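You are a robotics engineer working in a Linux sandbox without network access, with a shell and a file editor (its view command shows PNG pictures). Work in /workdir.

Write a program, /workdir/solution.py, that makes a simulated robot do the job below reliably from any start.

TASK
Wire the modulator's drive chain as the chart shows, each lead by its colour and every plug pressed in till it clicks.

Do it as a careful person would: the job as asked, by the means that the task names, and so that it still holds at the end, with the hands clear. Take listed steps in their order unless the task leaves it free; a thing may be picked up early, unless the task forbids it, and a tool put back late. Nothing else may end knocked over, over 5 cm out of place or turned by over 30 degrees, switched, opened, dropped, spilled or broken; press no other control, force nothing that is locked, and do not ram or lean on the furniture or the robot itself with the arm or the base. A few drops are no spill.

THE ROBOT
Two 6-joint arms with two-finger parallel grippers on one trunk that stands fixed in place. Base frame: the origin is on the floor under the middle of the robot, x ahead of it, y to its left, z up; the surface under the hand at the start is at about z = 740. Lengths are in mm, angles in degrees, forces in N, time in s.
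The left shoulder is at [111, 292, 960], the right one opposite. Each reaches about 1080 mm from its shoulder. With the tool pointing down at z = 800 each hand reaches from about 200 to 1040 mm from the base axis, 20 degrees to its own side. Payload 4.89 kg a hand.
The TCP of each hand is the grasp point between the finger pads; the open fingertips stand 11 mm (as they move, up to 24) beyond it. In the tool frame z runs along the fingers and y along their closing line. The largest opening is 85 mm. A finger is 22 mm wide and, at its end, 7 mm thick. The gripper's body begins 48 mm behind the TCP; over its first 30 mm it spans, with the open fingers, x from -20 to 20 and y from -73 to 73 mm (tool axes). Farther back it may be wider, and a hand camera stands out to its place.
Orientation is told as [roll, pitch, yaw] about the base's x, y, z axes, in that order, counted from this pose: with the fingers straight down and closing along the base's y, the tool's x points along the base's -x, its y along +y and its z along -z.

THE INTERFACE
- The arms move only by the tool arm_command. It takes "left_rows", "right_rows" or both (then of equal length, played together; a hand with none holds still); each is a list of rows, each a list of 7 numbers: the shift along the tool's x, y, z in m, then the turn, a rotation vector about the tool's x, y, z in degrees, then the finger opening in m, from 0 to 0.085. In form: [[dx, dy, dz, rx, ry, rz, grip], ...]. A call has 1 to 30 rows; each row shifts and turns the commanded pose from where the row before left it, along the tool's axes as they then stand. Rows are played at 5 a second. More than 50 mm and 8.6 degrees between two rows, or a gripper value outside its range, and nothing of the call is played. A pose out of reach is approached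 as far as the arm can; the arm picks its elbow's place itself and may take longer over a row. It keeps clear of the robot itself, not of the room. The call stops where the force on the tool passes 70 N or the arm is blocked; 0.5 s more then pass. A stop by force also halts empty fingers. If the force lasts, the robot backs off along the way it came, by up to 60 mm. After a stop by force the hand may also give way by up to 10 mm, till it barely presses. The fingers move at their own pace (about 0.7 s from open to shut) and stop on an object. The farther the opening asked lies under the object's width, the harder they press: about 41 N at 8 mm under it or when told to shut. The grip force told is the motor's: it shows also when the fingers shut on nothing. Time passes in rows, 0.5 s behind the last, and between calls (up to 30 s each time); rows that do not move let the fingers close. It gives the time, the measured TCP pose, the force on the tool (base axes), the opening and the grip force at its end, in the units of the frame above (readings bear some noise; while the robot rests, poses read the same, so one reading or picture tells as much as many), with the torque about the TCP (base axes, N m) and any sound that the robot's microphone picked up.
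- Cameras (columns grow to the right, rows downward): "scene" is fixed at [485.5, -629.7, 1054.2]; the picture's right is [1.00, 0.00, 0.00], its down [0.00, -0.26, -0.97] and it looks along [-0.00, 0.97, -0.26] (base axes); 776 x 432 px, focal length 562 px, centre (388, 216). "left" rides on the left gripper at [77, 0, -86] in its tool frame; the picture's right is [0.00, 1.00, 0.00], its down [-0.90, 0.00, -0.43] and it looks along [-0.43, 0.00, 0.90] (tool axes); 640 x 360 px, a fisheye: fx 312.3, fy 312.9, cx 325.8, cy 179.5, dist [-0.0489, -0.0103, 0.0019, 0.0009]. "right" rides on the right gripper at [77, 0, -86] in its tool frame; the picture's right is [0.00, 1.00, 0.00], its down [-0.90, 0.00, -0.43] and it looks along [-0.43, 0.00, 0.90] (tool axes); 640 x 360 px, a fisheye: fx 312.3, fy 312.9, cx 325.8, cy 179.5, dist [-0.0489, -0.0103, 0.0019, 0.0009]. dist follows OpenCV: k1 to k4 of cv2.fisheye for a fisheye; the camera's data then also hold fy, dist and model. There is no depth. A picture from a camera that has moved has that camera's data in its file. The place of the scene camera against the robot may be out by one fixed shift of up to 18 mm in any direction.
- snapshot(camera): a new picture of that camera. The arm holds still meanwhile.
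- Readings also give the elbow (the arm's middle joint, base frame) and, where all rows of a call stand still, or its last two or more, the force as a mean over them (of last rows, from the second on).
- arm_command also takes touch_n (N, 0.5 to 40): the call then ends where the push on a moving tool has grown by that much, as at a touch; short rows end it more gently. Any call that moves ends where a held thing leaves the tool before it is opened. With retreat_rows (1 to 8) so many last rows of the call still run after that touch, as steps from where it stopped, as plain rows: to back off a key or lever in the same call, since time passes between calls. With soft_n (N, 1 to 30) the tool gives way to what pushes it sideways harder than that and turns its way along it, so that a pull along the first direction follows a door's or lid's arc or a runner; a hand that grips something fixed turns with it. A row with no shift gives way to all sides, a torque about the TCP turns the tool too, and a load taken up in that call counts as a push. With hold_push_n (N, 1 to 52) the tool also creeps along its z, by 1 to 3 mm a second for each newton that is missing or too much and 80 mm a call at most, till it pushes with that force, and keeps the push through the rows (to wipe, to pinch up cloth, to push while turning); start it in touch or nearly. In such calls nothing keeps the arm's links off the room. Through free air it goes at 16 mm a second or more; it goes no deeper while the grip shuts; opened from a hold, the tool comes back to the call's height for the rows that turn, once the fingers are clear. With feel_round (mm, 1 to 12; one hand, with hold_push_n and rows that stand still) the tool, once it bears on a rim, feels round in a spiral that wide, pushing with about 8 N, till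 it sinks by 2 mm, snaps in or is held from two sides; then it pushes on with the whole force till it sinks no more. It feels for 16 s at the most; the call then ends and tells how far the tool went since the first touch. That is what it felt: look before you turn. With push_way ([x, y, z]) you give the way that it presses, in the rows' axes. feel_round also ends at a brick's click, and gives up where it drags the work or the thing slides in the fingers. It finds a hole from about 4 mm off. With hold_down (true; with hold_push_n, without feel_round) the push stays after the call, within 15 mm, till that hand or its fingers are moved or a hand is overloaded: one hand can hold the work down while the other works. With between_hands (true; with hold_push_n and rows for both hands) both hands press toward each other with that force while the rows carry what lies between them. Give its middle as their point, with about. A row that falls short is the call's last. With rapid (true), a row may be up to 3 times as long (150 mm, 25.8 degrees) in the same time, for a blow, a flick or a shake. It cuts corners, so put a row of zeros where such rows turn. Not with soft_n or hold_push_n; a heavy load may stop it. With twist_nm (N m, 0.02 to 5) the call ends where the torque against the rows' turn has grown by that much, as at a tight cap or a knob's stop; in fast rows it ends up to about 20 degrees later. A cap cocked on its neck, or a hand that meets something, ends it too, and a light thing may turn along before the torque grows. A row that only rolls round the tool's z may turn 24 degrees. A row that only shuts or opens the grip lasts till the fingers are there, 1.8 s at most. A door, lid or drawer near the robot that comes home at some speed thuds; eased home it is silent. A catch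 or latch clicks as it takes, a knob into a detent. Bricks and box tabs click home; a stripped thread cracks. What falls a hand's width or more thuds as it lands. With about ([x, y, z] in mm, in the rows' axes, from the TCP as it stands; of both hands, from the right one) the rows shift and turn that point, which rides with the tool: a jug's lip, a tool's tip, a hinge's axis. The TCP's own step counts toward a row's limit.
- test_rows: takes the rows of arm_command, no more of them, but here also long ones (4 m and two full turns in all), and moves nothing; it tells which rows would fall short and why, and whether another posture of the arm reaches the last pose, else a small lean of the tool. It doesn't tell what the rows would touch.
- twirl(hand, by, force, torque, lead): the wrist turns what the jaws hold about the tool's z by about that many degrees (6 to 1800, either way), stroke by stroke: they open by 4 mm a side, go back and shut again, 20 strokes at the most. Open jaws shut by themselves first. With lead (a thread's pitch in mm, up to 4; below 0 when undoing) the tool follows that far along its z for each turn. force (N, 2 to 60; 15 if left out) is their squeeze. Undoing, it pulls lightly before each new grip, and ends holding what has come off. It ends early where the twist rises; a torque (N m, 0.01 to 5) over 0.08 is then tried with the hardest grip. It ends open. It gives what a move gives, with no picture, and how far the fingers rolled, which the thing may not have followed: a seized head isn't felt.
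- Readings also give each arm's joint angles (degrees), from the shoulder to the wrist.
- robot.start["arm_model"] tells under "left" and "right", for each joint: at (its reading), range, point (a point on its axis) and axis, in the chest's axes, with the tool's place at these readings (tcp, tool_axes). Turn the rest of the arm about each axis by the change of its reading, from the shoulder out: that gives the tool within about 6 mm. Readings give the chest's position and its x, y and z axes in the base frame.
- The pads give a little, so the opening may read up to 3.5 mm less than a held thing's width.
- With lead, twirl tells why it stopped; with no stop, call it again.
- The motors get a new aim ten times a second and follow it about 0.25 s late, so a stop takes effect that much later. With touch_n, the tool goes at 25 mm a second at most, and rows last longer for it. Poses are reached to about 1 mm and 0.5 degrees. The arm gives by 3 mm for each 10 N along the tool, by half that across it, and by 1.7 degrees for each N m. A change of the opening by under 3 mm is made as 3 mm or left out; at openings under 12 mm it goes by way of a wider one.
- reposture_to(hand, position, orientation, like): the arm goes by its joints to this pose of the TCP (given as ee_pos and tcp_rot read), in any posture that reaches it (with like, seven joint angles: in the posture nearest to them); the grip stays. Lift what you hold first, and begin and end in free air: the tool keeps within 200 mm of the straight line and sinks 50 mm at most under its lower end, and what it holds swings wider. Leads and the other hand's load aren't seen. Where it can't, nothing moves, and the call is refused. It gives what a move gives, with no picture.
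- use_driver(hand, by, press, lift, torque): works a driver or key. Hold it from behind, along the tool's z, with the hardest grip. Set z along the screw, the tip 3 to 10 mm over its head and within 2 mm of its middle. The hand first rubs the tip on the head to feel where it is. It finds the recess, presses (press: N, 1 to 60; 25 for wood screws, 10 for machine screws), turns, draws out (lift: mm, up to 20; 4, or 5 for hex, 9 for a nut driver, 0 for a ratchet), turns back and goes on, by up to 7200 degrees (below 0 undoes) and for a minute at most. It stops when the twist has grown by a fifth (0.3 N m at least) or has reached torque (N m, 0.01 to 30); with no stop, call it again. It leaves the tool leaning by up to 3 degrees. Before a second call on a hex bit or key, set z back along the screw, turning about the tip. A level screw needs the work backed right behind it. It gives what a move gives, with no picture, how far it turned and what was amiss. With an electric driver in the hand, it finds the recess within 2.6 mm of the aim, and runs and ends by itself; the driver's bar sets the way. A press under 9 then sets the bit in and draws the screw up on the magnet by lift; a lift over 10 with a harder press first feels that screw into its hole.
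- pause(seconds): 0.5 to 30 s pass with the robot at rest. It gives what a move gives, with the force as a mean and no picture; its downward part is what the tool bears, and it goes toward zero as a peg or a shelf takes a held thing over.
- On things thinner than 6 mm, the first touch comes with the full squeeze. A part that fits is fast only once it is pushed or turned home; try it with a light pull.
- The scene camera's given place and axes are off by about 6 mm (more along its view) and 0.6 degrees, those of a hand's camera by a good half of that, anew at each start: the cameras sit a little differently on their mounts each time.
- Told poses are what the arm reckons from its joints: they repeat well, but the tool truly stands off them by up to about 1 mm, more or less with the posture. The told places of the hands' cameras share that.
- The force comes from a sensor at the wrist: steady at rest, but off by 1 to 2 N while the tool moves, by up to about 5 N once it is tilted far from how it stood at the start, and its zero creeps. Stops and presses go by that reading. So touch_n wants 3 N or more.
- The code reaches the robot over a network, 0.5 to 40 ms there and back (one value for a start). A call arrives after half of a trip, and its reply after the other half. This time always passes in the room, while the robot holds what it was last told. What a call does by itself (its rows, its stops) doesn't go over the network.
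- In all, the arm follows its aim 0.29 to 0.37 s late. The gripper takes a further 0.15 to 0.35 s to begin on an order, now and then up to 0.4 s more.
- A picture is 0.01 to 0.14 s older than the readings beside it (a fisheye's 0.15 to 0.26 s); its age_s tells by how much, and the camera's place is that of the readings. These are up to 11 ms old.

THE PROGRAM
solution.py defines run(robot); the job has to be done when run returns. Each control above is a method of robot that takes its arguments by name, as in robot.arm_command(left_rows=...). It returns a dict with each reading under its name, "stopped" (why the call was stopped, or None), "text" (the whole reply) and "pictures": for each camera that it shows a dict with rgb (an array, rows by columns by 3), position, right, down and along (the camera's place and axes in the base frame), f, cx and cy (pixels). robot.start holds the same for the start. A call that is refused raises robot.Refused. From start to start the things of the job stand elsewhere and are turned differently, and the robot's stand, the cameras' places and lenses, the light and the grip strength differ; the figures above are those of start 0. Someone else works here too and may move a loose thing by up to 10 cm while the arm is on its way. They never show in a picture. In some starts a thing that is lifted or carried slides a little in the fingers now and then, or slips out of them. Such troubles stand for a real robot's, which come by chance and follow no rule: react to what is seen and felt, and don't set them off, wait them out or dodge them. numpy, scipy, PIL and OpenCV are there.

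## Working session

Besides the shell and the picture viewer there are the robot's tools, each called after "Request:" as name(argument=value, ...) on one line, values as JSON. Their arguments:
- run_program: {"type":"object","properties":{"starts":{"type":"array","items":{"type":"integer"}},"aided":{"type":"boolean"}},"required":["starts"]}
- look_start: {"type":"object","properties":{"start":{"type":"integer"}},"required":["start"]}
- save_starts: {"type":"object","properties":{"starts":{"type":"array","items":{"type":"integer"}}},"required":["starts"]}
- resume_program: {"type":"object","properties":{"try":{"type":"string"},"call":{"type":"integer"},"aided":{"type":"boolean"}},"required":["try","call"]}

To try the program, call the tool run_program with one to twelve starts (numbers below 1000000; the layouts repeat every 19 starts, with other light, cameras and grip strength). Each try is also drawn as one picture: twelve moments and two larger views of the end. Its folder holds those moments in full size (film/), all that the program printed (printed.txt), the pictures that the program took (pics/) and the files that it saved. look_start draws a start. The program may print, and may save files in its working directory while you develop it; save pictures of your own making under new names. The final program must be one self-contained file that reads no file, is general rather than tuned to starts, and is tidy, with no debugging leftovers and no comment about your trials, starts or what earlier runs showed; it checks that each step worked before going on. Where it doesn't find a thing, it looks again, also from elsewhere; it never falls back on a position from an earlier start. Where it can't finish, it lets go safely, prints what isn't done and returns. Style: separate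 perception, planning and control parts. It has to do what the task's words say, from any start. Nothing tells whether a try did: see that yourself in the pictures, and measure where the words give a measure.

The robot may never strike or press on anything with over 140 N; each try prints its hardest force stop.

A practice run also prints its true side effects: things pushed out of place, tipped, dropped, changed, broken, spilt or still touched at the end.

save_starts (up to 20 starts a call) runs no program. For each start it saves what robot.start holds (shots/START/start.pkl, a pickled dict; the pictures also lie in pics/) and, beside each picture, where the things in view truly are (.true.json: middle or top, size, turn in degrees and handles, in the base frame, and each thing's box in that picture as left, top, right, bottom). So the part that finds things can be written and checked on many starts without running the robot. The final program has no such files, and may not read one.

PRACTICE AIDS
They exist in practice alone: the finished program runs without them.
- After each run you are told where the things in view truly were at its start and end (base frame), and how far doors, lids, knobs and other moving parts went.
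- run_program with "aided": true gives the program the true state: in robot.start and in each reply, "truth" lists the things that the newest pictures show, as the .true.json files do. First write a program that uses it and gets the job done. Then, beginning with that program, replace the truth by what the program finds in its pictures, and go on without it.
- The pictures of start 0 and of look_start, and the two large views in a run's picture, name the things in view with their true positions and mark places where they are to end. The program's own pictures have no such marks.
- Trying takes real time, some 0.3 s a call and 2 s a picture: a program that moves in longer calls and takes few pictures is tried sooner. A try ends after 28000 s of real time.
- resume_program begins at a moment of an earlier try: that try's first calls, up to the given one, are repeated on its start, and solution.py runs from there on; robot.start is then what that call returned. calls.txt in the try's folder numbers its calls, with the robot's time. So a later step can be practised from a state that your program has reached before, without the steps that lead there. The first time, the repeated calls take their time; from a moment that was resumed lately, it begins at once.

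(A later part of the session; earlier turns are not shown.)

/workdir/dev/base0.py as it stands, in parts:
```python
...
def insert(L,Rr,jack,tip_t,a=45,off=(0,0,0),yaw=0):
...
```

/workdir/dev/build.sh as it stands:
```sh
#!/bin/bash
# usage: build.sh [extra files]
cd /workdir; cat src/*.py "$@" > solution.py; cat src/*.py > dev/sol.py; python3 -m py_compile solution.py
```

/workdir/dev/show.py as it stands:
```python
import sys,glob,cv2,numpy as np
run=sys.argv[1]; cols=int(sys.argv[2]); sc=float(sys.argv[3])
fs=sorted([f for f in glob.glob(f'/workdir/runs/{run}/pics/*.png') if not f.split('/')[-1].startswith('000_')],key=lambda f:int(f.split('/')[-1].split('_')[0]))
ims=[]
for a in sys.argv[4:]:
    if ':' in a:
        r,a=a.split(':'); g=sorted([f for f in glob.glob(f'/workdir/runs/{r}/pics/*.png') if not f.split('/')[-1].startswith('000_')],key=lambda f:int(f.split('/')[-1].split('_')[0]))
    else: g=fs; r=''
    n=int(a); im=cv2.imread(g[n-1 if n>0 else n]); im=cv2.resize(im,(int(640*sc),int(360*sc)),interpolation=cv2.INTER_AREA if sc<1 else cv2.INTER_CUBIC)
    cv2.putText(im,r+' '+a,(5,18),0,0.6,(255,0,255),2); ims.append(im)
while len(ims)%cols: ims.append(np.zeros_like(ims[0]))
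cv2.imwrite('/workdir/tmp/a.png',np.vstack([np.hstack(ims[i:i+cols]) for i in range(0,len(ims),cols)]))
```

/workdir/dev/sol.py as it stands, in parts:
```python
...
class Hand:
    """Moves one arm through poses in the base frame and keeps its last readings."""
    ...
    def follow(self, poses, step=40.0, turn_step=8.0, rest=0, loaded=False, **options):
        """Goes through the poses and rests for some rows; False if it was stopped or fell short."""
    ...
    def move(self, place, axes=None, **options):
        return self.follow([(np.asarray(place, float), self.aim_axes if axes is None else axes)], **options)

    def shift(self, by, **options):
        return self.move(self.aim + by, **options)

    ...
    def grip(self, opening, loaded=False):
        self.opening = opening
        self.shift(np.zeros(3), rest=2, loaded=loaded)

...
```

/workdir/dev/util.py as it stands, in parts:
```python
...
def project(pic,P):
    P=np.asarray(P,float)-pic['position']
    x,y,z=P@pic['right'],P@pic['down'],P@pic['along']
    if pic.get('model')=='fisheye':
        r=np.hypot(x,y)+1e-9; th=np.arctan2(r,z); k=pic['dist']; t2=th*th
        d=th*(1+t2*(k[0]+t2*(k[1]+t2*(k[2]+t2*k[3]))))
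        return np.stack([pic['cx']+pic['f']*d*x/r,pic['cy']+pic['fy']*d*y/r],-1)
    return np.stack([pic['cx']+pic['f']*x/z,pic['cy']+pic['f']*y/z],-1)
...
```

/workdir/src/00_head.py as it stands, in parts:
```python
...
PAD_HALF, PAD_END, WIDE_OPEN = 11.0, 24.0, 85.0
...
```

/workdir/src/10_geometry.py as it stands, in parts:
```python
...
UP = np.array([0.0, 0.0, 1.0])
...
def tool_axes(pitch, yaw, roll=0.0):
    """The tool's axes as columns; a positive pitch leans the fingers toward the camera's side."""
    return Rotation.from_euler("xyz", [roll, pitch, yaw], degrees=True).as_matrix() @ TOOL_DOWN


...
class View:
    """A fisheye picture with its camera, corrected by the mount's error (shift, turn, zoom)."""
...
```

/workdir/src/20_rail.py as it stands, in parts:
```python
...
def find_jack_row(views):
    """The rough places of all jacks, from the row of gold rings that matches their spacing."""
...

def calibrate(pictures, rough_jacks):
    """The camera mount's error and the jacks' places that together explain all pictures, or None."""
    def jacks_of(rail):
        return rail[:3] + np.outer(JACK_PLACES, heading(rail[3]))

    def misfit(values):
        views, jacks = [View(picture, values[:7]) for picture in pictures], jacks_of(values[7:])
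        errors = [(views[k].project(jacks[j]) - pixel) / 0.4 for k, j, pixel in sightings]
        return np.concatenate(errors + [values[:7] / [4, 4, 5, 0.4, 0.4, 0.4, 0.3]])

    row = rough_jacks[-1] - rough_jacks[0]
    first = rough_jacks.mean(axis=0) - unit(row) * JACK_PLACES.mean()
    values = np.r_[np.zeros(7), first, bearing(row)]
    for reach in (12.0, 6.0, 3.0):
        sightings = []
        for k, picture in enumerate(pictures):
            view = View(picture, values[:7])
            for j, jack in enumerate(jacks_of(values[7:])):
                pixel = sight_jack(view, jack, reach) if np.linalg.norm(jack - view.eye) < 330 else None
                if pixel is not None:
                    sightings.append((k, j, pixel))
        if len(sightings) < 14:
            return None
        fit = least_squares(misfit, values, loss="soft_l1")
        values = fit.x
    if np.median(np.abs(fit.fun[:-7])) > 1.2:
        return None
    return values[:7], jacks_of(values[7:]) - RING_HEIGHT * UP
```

View /workdir/runs/009_start8/film.png

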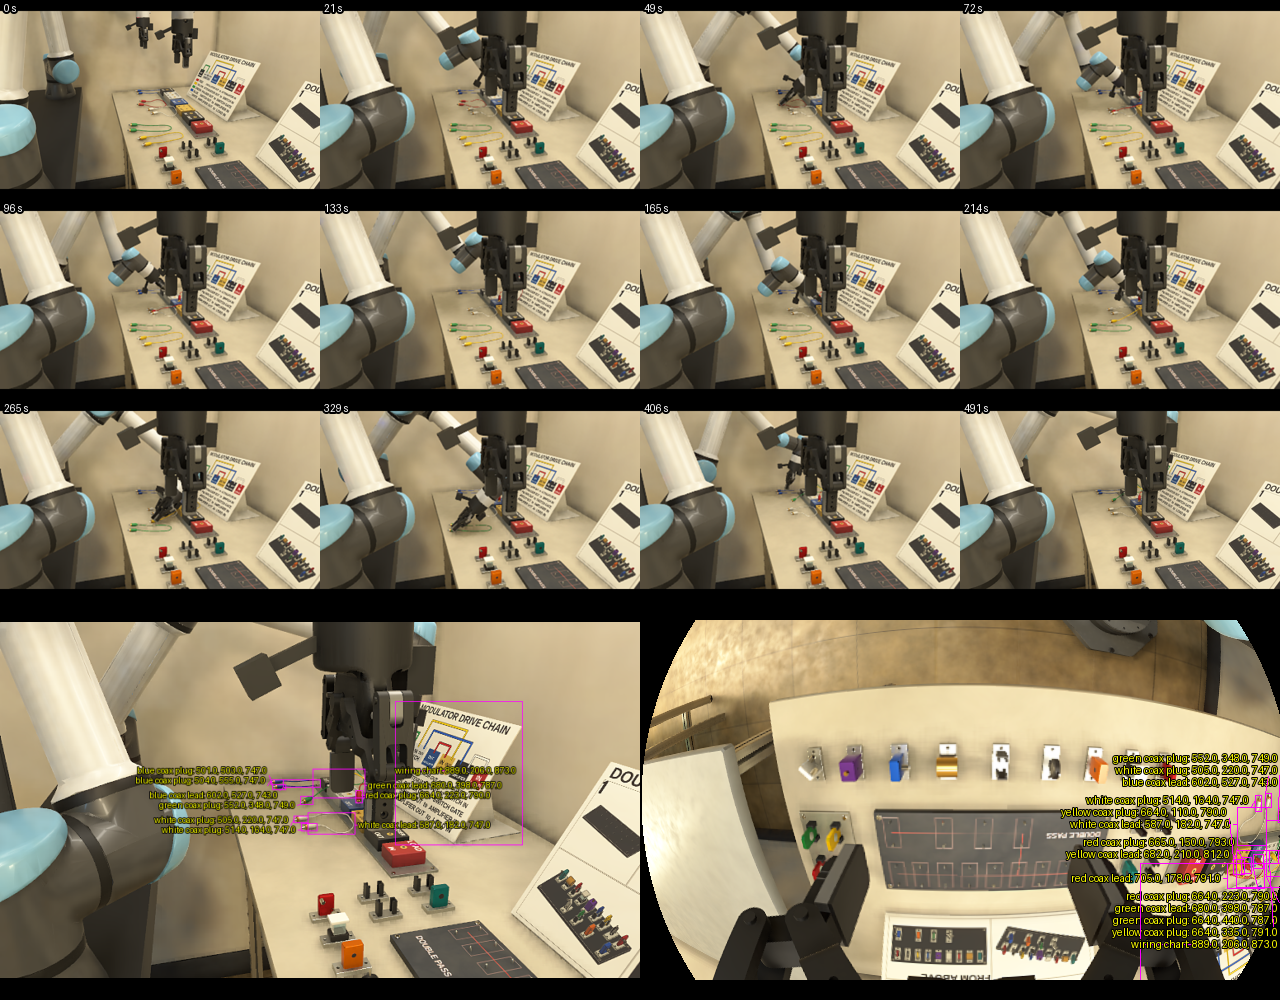

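```bash
cd /workdir; cat > dev/fk.py <<'E'
import pickle,numpy as np,glob
from scipy.spatial.transform import Rotation as R
def fk(m,q):
    pts=[np.array(p,float) for p in m['point']]+[np.array(m['tcp'],float)]
    ax=[np.array(a,float) for a in m['axis']]
    T=np.array(m['tool_axes'],float)
    for i in range(7):
        if not ax[i].any(): continue
        r=R.from_rotvec(ax[i]/np.linalg.norm(ax[i])*(q[i]-m['at'][i]),degrees=True).as_matrix()
        for j in range(i+1,8): pts[j]=pts[i]+r@(pts[j]-pts[i])
        for j in range(i+1,7): ax[j]=r@ax[j]
    return np.array(pts)+[0,0,960],ax
if __name__=='__main__':
  np.set_printoptions(precision=0,suppress=True)
  for run,st in (('009_start8',8),('009_start14',14),('009_start0',0)):
    m=pickle.load(open(f'shots/{st}/start.pkl','rb'))['arm_model']['left']
    rows=[]
    for s in pickle.load(open(f'runs/{run}/shots.pkl','rb')):
        l=s['last']; p,ax=fk(m,l['left_joint angles'])
        rows.append((p[4][1],s['n'],p[3],p[4],p[5],p[6],p[7]-l['left_ee_pos'],ax[4]*100))
    for r in sorted(rows,key=lambda r:-r[0])[:9]: print(st,*r[1:])
E
python3 dev/fk.py; python3 -c "
import json,glob
for s in (8,14,0):
  for f in glob.glob(f'shots/{s}/pics/*scene.true.json'):
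    t=json.load(open(f)); t=t if isinstance(t,list) else t.get('things',t)
    print(s,[ (x['name'],x.get('middle',x.get('top'))) for x in t if 'coax' not in x['name']][:40])
" | cut -c1-700
```

```text
8 91 [ 232.  461. 1347.] [ 520.  541. 1094.] [ 554.  419. 1094.] [598. 444. 961.] [ 0.  1. -1.] [ 27. -96.   0.]
8 79 [ 215.  458. 1354.] [ 498.  541. 1094.] [ 533.  419. 1094.] [590. 445. 968.] [-0.  0. -0.] [ 28. -96.   0.]
8 83 [ 183.  449. 1366.] [ 488.  540. 1136.] [ 524.  419. 1136.] [ 583.  447. 1011.] [-1.  0. -0.] [ 29. -96.  -0.]
8 22 [ 129.  433. 1379.] [ 486.  538. 1255.] [ 522.  416. 1255.] [ 583.  443. 1130.] [ 0. -0.  1.] [ 28. -96.   0.]
8 36 [ 133.  434. 1379.] [ 490.  537. 1253.] [ 525.  416. 1253.] [ 585.  442. 1128.] [-0.  0. -0.] [ 28. -96.   0.]
8 59 [ 131.  433. 1379.] [ 488.  537. 1254.] [ 524.  415. 1254.] [ 584.  442. 1129.] [-0.  0. -0.] [ 28. -96.  -0.]
8 77 [ 130.  433. 1379.] [ 487.  537. 1253.] [ 522.  415. 1253.] [ 583.  441. 1128.] [ 0. -0. -0.] [ 28. -96.   0.]
8 72 [ 137.  435. 1378.] [ 494.  536. 1253.] [ 529.  414. 1253.] [ 588.  440. 1127.] [-0. -0. -0.] [ 27. -96.   0.]
8 49 [ 129.  433. 1379.] [ 486.  536. 1253.] [ 521.  414. 1253.] [ 582.  441. 1129.] [ 0.  0. -1.] [ 28. -96.   0.]
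14 68 [ 194.  455. 1362.] [ 468.  541. 1095.] [ 506.  419. 1095.] [550. 417. 961.] [0. 0. 0.] [ 30. -95.  -0.]
14 36 [  83.  420. 1384.] [ 435.  533. 1255.] [ 474.  412. 1255.] [ 534.  441. 1130.] [ 0. -0. -0.] [ 31. -95.  -0.]
14 49 [  83.  420. 1384.] [ 435.  533. 1255.] [ 474.  412. 1255.] [ 533.  441. 1130.] [ 0. -0.  0.] [ 31. -95.  -0.]
14 50 [  83.  420. 1384.] [ 435.  533. 1255.] [ 474.  412. 1255.] [ 533.  441. 1130.] [0. 0. 0.] [ 31. -95.  -0.]
14 79 [ 120.  441. 1380.] [ 313.  533. 1052.] [ 368.  418. 1052.] [413. 456. 923.] [-0. -1.  0.] [ 43. -90.   0.]
14 80 [  68.  416. 1385.] [ 313.  533. 1102.] [ 368.  418. 1102.] [414. 456. 973.] [ 0. -0.  0.] [ 43. -90.   0.]
14 90 [ 119.  440. 1380.] [ 316.  533. 1054.] [ 370.  418. 1054.] [414. 454. 925.] [-0. -0. -0.] [ 43. -90.   0.]
14 22 [  82.  420. 1385.] [ 434.  533. 1254.] [ 473.  412. 1254.] [ 533.  441. 1130.] [-0. -0. -0.] [ 31. -95.   0.]
14 69 [ 211.  458. 1355.] [ 462.  533. 1064.] [ 498.  411. 1064.] [543. 408. 929.] [-0.  0.  0.] [ 29. -96.  -0.]
0 66 [  90.  422. 1384.] [ 442.  534. 1252.] [ 481.  413. 1252.] [ 539.  441. 1127.] [ 0.  0. -0.] [ 30. -95.  -0.]
0 22 [  83.  420. 1384.] [ 436.  533. 1255.] [ 474.  412. 1255.] [ 534.  440. 1130.] [ 0. -0. -0.] [ 30. -95.   0.]
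0 27 [  83.  420. 1384.] [ 436.  533. 1255.] [ 474.  412. 1255.] [ 534.  440. 1130.] [-0. -0.  0.] [ 30. -95.   0.]
0 93 [  85.  421. 1384.] [ 438.  532. 1255.] [ 477.  411. 1255.] [ 536.  440. 1130.] [-0. -0. -1.] [ 30. -95.  -0.]
0 40 [  85.  421. 1384.] [ 438.  532. 1254.] [ 476.  411. 1254.] [ 537.  440. 1129.] [ 0. -0. -0.] [ 30. -95.  -0.]
0 41 [  85.  421. 1384.] [ 438.  532. 1254.] [ 476.  411. 1254.] [ 536.  440. 1129.] [ 0. -0. -0.] [ 30. -95.  -0.]
0 11 [  83.  420. 1384.] [ 436.  532. 1254.] [ 474.  411. 1254.] [ 535.  440. 1130.] [0. 0. 0.] [ 30. -95.   0.]
0 79 [  83.  420. 1384.] [ 435.  532. 1256.] [ 474.  411. 1256.] [ 534.  440. 1131.] [-0. -0.  0.] [ 30. -95.  -0.]
0 54 [  83.  420. 1384.] [ 436.  531. 1255.] [ 475.  410. 1255.] [ 535.  440. 1131.] [0. 0. 0.] [ 30. -95.   0.]
8 [('slotted holder', None)]
14 [('slotted holder', None)]
0 [('slotted holder', None)]
```

```bash
cd /workdir; cat > dev/exp1.py <<'E'

def run(robot):
    hand=Hand(robot,'left')
    jack=np.array([663.0,223.6,775.6])
    def say(tag):
        r=robot.snapshot(camera='left')
        tr=[t for t in r['truth'] if t['name']=='red coax plug']
        t=min(tr,key=lambda t:np.linalg.norm(np.array([v for k,v in t.items() if k in('middle','top','centre','position')][0])-jack)) if tr else None
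        print(tag,np.round(hand.place,1),np.round(hand.force,1),hand.width,hand.heard,{k:v for k,v in t.items() if k not in('name','box')} if t else None)
    say('start')
    hand.opening=0.0
    hand.shift(1.5*UP,loaded=True,rest=1)
    hand.grip(24.0)
    say('open')
    axes=tool_axes(0,0)
    # turn about the plug's upper end
    pivot=jack+30*UP
    local=hand.aim_axes.T@(pivot-hand.aim)
    poses=[]
    for k in np.linspace(0,1,7)[1:]:
        a=tool_axes(-45*(1-k),0)
        l=local*(1-k)+k*np.array([0,0,PAD_END-2])
        poses.append((pivot+k*6*UP-a@l,a))
    hand.follow(poses,rest=2)
    say('upright')
    hand.move(jack+(40+PAD_END)*UP,rest=1)
    hand.grip(8.0)
    say('narrow')
    for k in range(26):
        hand.shift(-1.2*UP,rest=2,loaded=True)
        print(round(hand.place[2]-PAD_END-jack[2],1),np.round(hand.force,1),hand.width,hand.heard)
        if hand.heard or hand.force[2]>50: break
    say('pressed')
    hand.opening=8.0
    hand.move(jack+(40+PAD_END)*UP,rest=1)
    hand.grip(30.0)
    hand.shift(40*UP)
    say('end')
E
dev/build.sh dev/exp1.py
```

```text
(no output)
```

Request:
resume_program(try="runs/009_start8", call=49, aided=true)

```text
start 8: the program ran to its end; ended at 112 s after 32 calls; force stops 0; side effects: none; picture: runs/010_start8/film.png
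truly, at the start (base frame, mm): blue coax lead middle [602.0, 527.0, 743.0]; blue coax plug middle [504.0, 555.0, 747.0], turned -92.0 degrees; blue coax plug middle [501.0, 503.0, 747.0], turned -92.0 degrees; red coax lead middle [565.0, 309.0, 742.0]; red coax plug middle [492.0, 353.0, 747.0], turned -114.0 degrees; red coax plug middle [470.0, 304.0, 747.0], turned -114.0 degrees; white coax lead middle [586.0, 183.0, 748.0]; white coax plug middle [505.0, 220.0, 747.0], turned -81.0 degrees; white coax plug middle [514.0, 167.0, 747.0], turned -81.0 degrees; green coax lead middle [481.0, 11.0, 743.0]; green coax plug middle [390.0, 60.0, 747.0], turned -103.0 degrees; green coax plug middle [378.0, 8.0, 747.0], turned -103.0 degrees; yellow coax lead middle [507.0, -84.0, 743.0]; yellow coax plug middle [405.0, -71.0, 747.0], turned -82.0 degrees; yellow coax plug middle [412.0, -124.0, 747.0], turned -82.0 degrees; slotted holder middle [548.0, -190.0, 757.0], turned -90.0 degrees
truly, at the end (base frame, mm): blue coax lead middle [602.0, 527.0, 743.0]; blue coax plug middle [504.0, 555.0, 747.0], turned -92.0 degrees; blue coax plug middle [501.0, 503.0, 747.0], turned -92.0 degrees; red coax lead middle [645.0, 189.0, 781.0]; red coax plug middle [509.0, 186.0, 747.0], turned 108.0 degrees; red coax plug middle [663.0, 223.0, 787.0], turned -94.0 degrees; white coax lead middle [586.0, 183.0, 748.0]; white coax plug middle [505.0, 220.0, 747.0], turned -81.0 degrees; white coax plug middle [514.0, 167.0, 747.0], turned -81.0 degrees; green coax lead middle [481.0, 11.0, 743.0]; green coax plug middle [390.0, 60.0, 747.0], turned -103.0 degrees; green coax plug middle [378.0, 8.0, 747.0], turned -103.0 degrees; yellow coax lead middle [507.0, -84.0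, 743.0]; yellow coax plug middle [405.0, -71.0, 747.0], turned -82.0 degrees; yellow coax plug middle [412.0, -124.0, 747.0], turned -82.0 degrees; wiring chart middle [889.0, 206.0, 873.0], turned -85.0 degrees
start [644.2 223.  811.7] [-3.2 -0.4 10.1] 14.1 [] {'centre': [663.0, 223.0, 792.0], 'size': [14.0, 14.0, 40.0], 'yaw': -92.0, 'tilt': 1, 'foot_top_z': [772.0, 812.0]}
open [644.2 223.2 811.7] [-0.8 -0.8  0.5] 24.3 [] {'centre': [663.0, 223.0, 792.0], 'size': [14.0, 14.0, 40.0], 'yaw': -92.0, 'tilt': 1, 'foot_top_z': [772.0, 812.0]}
upright [663.8 224.2 828.7] [-0.4  0.2 -0.2] 24.3 [] {'centre': [663.0, 223.0, 792.0], 'size': [14.0, 14.0, 40.0], 'yaw': -92.0, 'tilt': 1, 'foot_top_z': [772.0, 812.0]}
narrow [662.5 224.5 839.9] [ 0.   0.1 -0.3] 6.8 [] {'centre': [663.0, 223.0, 792.0], 'size': [14.0, 14.0, 40.0], 'yaw': -92.0, 'tilt': 1, 'foot_top_z': [772.0, 812.0]}
39.6 [-0.1  0.1  0.4] 6.8 []
37.4 [0.  0.1 0.2] 6.8 []
36.6 [-0.   0.1  0.4] 6.8 []
35.4 [-0.   0.   0.8] 6.8 []
34.6 [0.  0.1 1.5] 7.2 []
34.3 [0.1 0.3 2.6] 7.6 []
33.9 [0.1 0.4 5.1] 8.0 []
33.7 [0.  0.4 7. ] 8.0 []
33.4 [0.3 0.4 9. ] 8.4 []
33.2 [ 0.4  0.4 11.2] 8.7 []
32.8 [ 0.4  0.5 12.6] 8.7 []
31.9 [ 0.5  0.6 14.4] 9.1 []
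31.7 [ 0.7  0.6 14.9] 9.1 []
31.2 [ 0.8  0.5 16.3] 9.5 []
30.6 [ 0.7  0.4 18.2] 9.5 []
29.9 [ 1.2  0.2 19.3] 9.9 []
29.8 [ 0.8  0.  21.3] 9.9 []
26.5 [ 1.  -0.4 16.4] 9.9 ['snap']
pressed [664.2 223.3 826.1] [ 1.  -0.4 16.4] 9.9 ['snap'] {'centre': [664.0, 223.0, 787.0], 'size': [14.0, 14.0, 40.0], 'yaw': -93.0, 'tilt': 3, 'foot_top_z': [766.0, 807.0]}
end [662.9 223.9 879.6] [ 0.  -0.1 -0.2] 29.6 ['snap'] {'centre': [663.0, 223.0, 787.0], 'size': [14.0, 14.0, 40.0], 'yaw': -94.0, 'tilt': 2, 'foot_top_z': [766.0, 807.0]}
```

```bash
cd /workdir; python3 dev/show.py 009_start0 3 0.75 14 15 16 17 18 19 20 21 009_start8:17 009_start0:99 100 101
```

```text
(no output)
```

View /workdir/tmp/a.png

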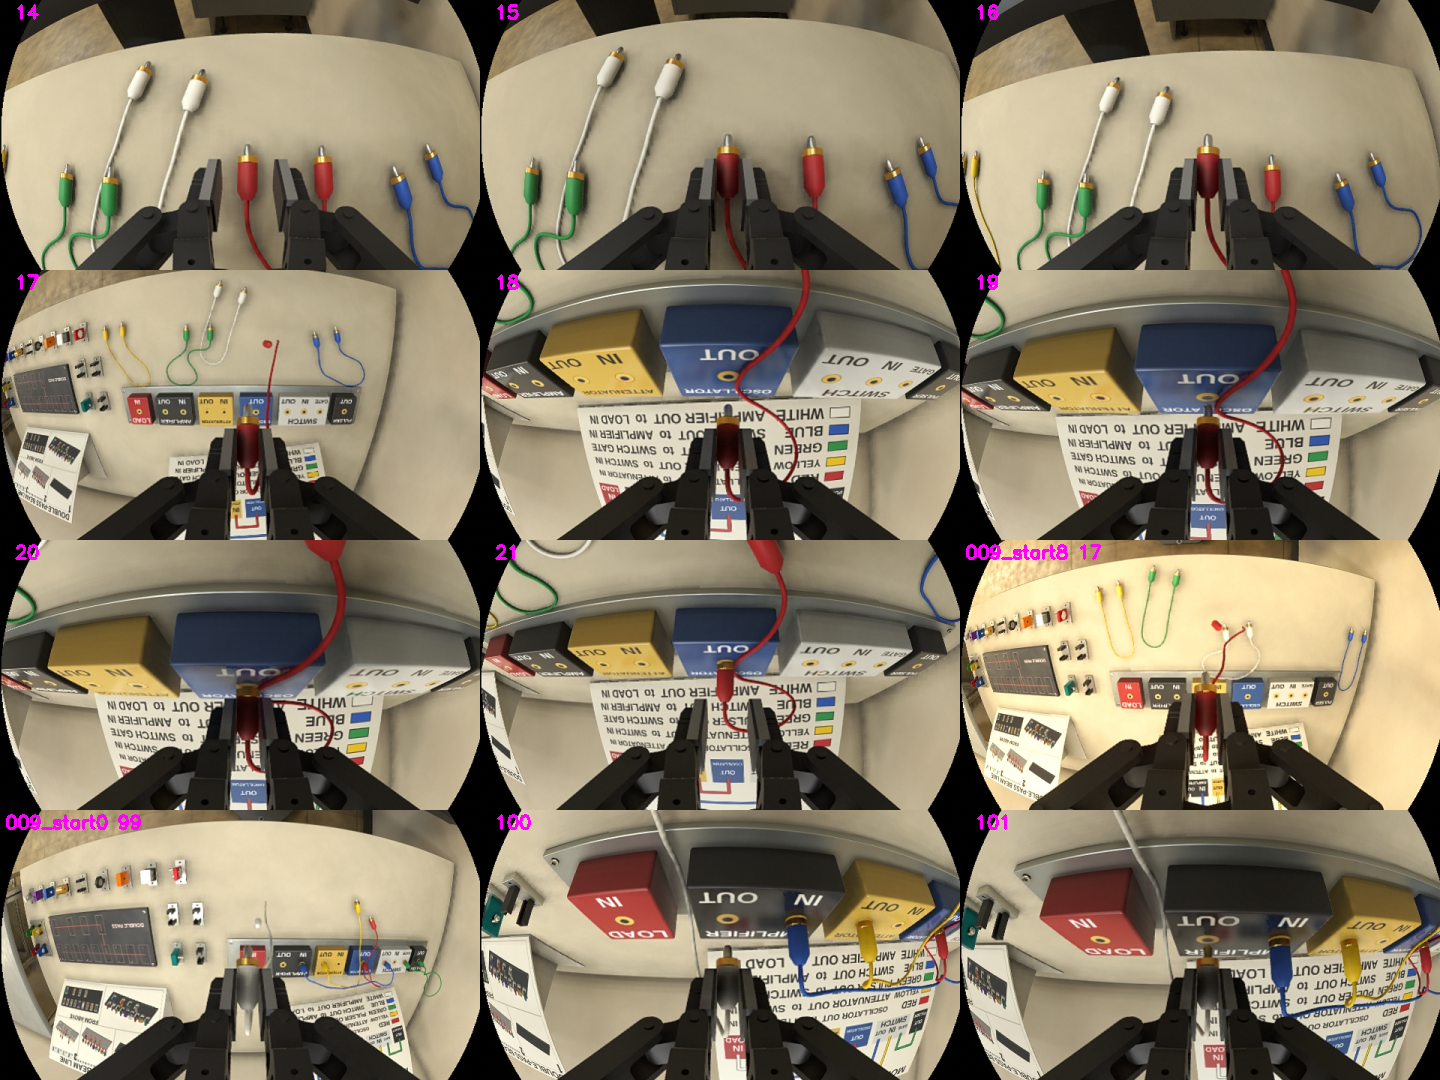

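```bash
cd /workdir; cat dev/util.py | head -30; cat > dev/t_wall.py <<'E'
import sys,pickle,json,glob,numpy as np,cv2
sys.path.insert(0,'dev'); from sol import *
ims=[]
for s in range(19):
    st=pickle.load(open(f'shots/{s}/start.pkl','rb'))
    best=None
    v=View(st['pictures']['left']); r=find_jack_row([v,View(st['pictures']['right'])])
    if r is None: print(s,'none'); continue
    y0=round((r[0][1]-40)/50)*50+40; x0=round((r[0][0]-13)/50)*50+13
    print(s,(x0,y0),end='; ')
    im=st['pictures']['left']['rgb'][...,::-1].copy()
    for (y,z,c) in ((y0+160,0,(255,0,255)),(y0+135,740,(0,255,0))):
        for p in v.project(np.array([[x,y,z] for x in range(-600,900,40)],float)): cv2.circle(im,tuple(int(a) for a in p),2,c,-1)
    cv2.putText(im,f'{s} {y0}',(330,20),0,0.7,(0,0,255),2)
    ims.append(im[:300,320:])
while len(ims)%5: ims.append(ims[0]*0)
cv2.imwrite('tmp/a.png',np.vstack([np.hstack(ims[i:i+5]) for i in range(0,len(ims),5)]))
E
python3 dev/t_wall.py
```

```text
import numpy as np, cv2, json, pickle
def loadpic(path):
    path=path.replace('.png','')
    d=json.load(open(path+'.json')); 
    for k in ('position','right','down','along','dist'):
        if k in d: d[k]=np.array(d[k],float)
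    d['rgb']=cv2.imread(path+'.png')[:,:,::-1].copy()
    return d
def project(pic,P):
    P=np.asarray(P,float)-pic['position']
    x,y,z=P@pic['right'],P@pic['down'],P@pic['along']
    if pic.get('model')=='fisheye':
        r=np.hypot(x,y)+1e-9; th=np.arctan2(r,z); k=pic['dist']; t2=th*th
        d=th*(1+t2*(k[0]+t2*(k[1]+t2*(k[2]+t2*k[3]))))
        return np.stack([pic['cx']+pic['f']*d*x/r,pic['cy']+pic['fy']*d*y/r],-1)
    return np.stack([pic['cx']+pic['f']*x/z,pic['cy']+pic['f']*y/z],-1)
def ortho(pic,x0,x1,y0,y1,z,s):
    # picture: right = -y, down = -x  (as the robot sees it)
    xs=np.arange(x1,x0,-1/s); ys=np.arange(y1,y0,-1/s)
    X,Y=np.meshgrid(xs,ys,indexing='ij')
    uv=project(pic,np.stack([X,Y,np.full_like(X,z)],-1)).astype(np.float32)
    return cv2.remap(pic['rgb'],uv[...,0],uv[...,1],cv2.INTER_CUBIC)
def save(name,rgb): cv2.imwrite(name,np.ascontiguousarray(rgb[:,:,::-1]))
def ray(pic,uv):
    uv=np.asarray(uv,float)
    a=(uv[...,0]-pic['cx'])/pic['f']; b=(uv[...,1]-pic['cy'])/pic.get('fy',pic['f'])
    if pic.get('model')=='fisheye':
        d=np.hypot(a,b)+1e-12; th=d.copy(); k=pic['dist']
        for _ in range(20):
            t2=th*th; th=d/(1+t2*(k[0]+t2*(k[1]+t2*(k[2]+t2*k[3]))))
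0 (613, 440); 1 (663, 440); 2 (613, 490); 3 (613, 540); 4 (663, 440); 5 (663, 440); 6 (763, 440); 7 (763, 440); 8 (663, 440); 9 (663, 440); 10 (613, 440); 11 (563, 490); 12 (663, 490); 13 (663, 440); 14 (613, 440); 15 (663, 440); 16 (663, 440); 17 (763, 440); 18 (663, 440); 
```

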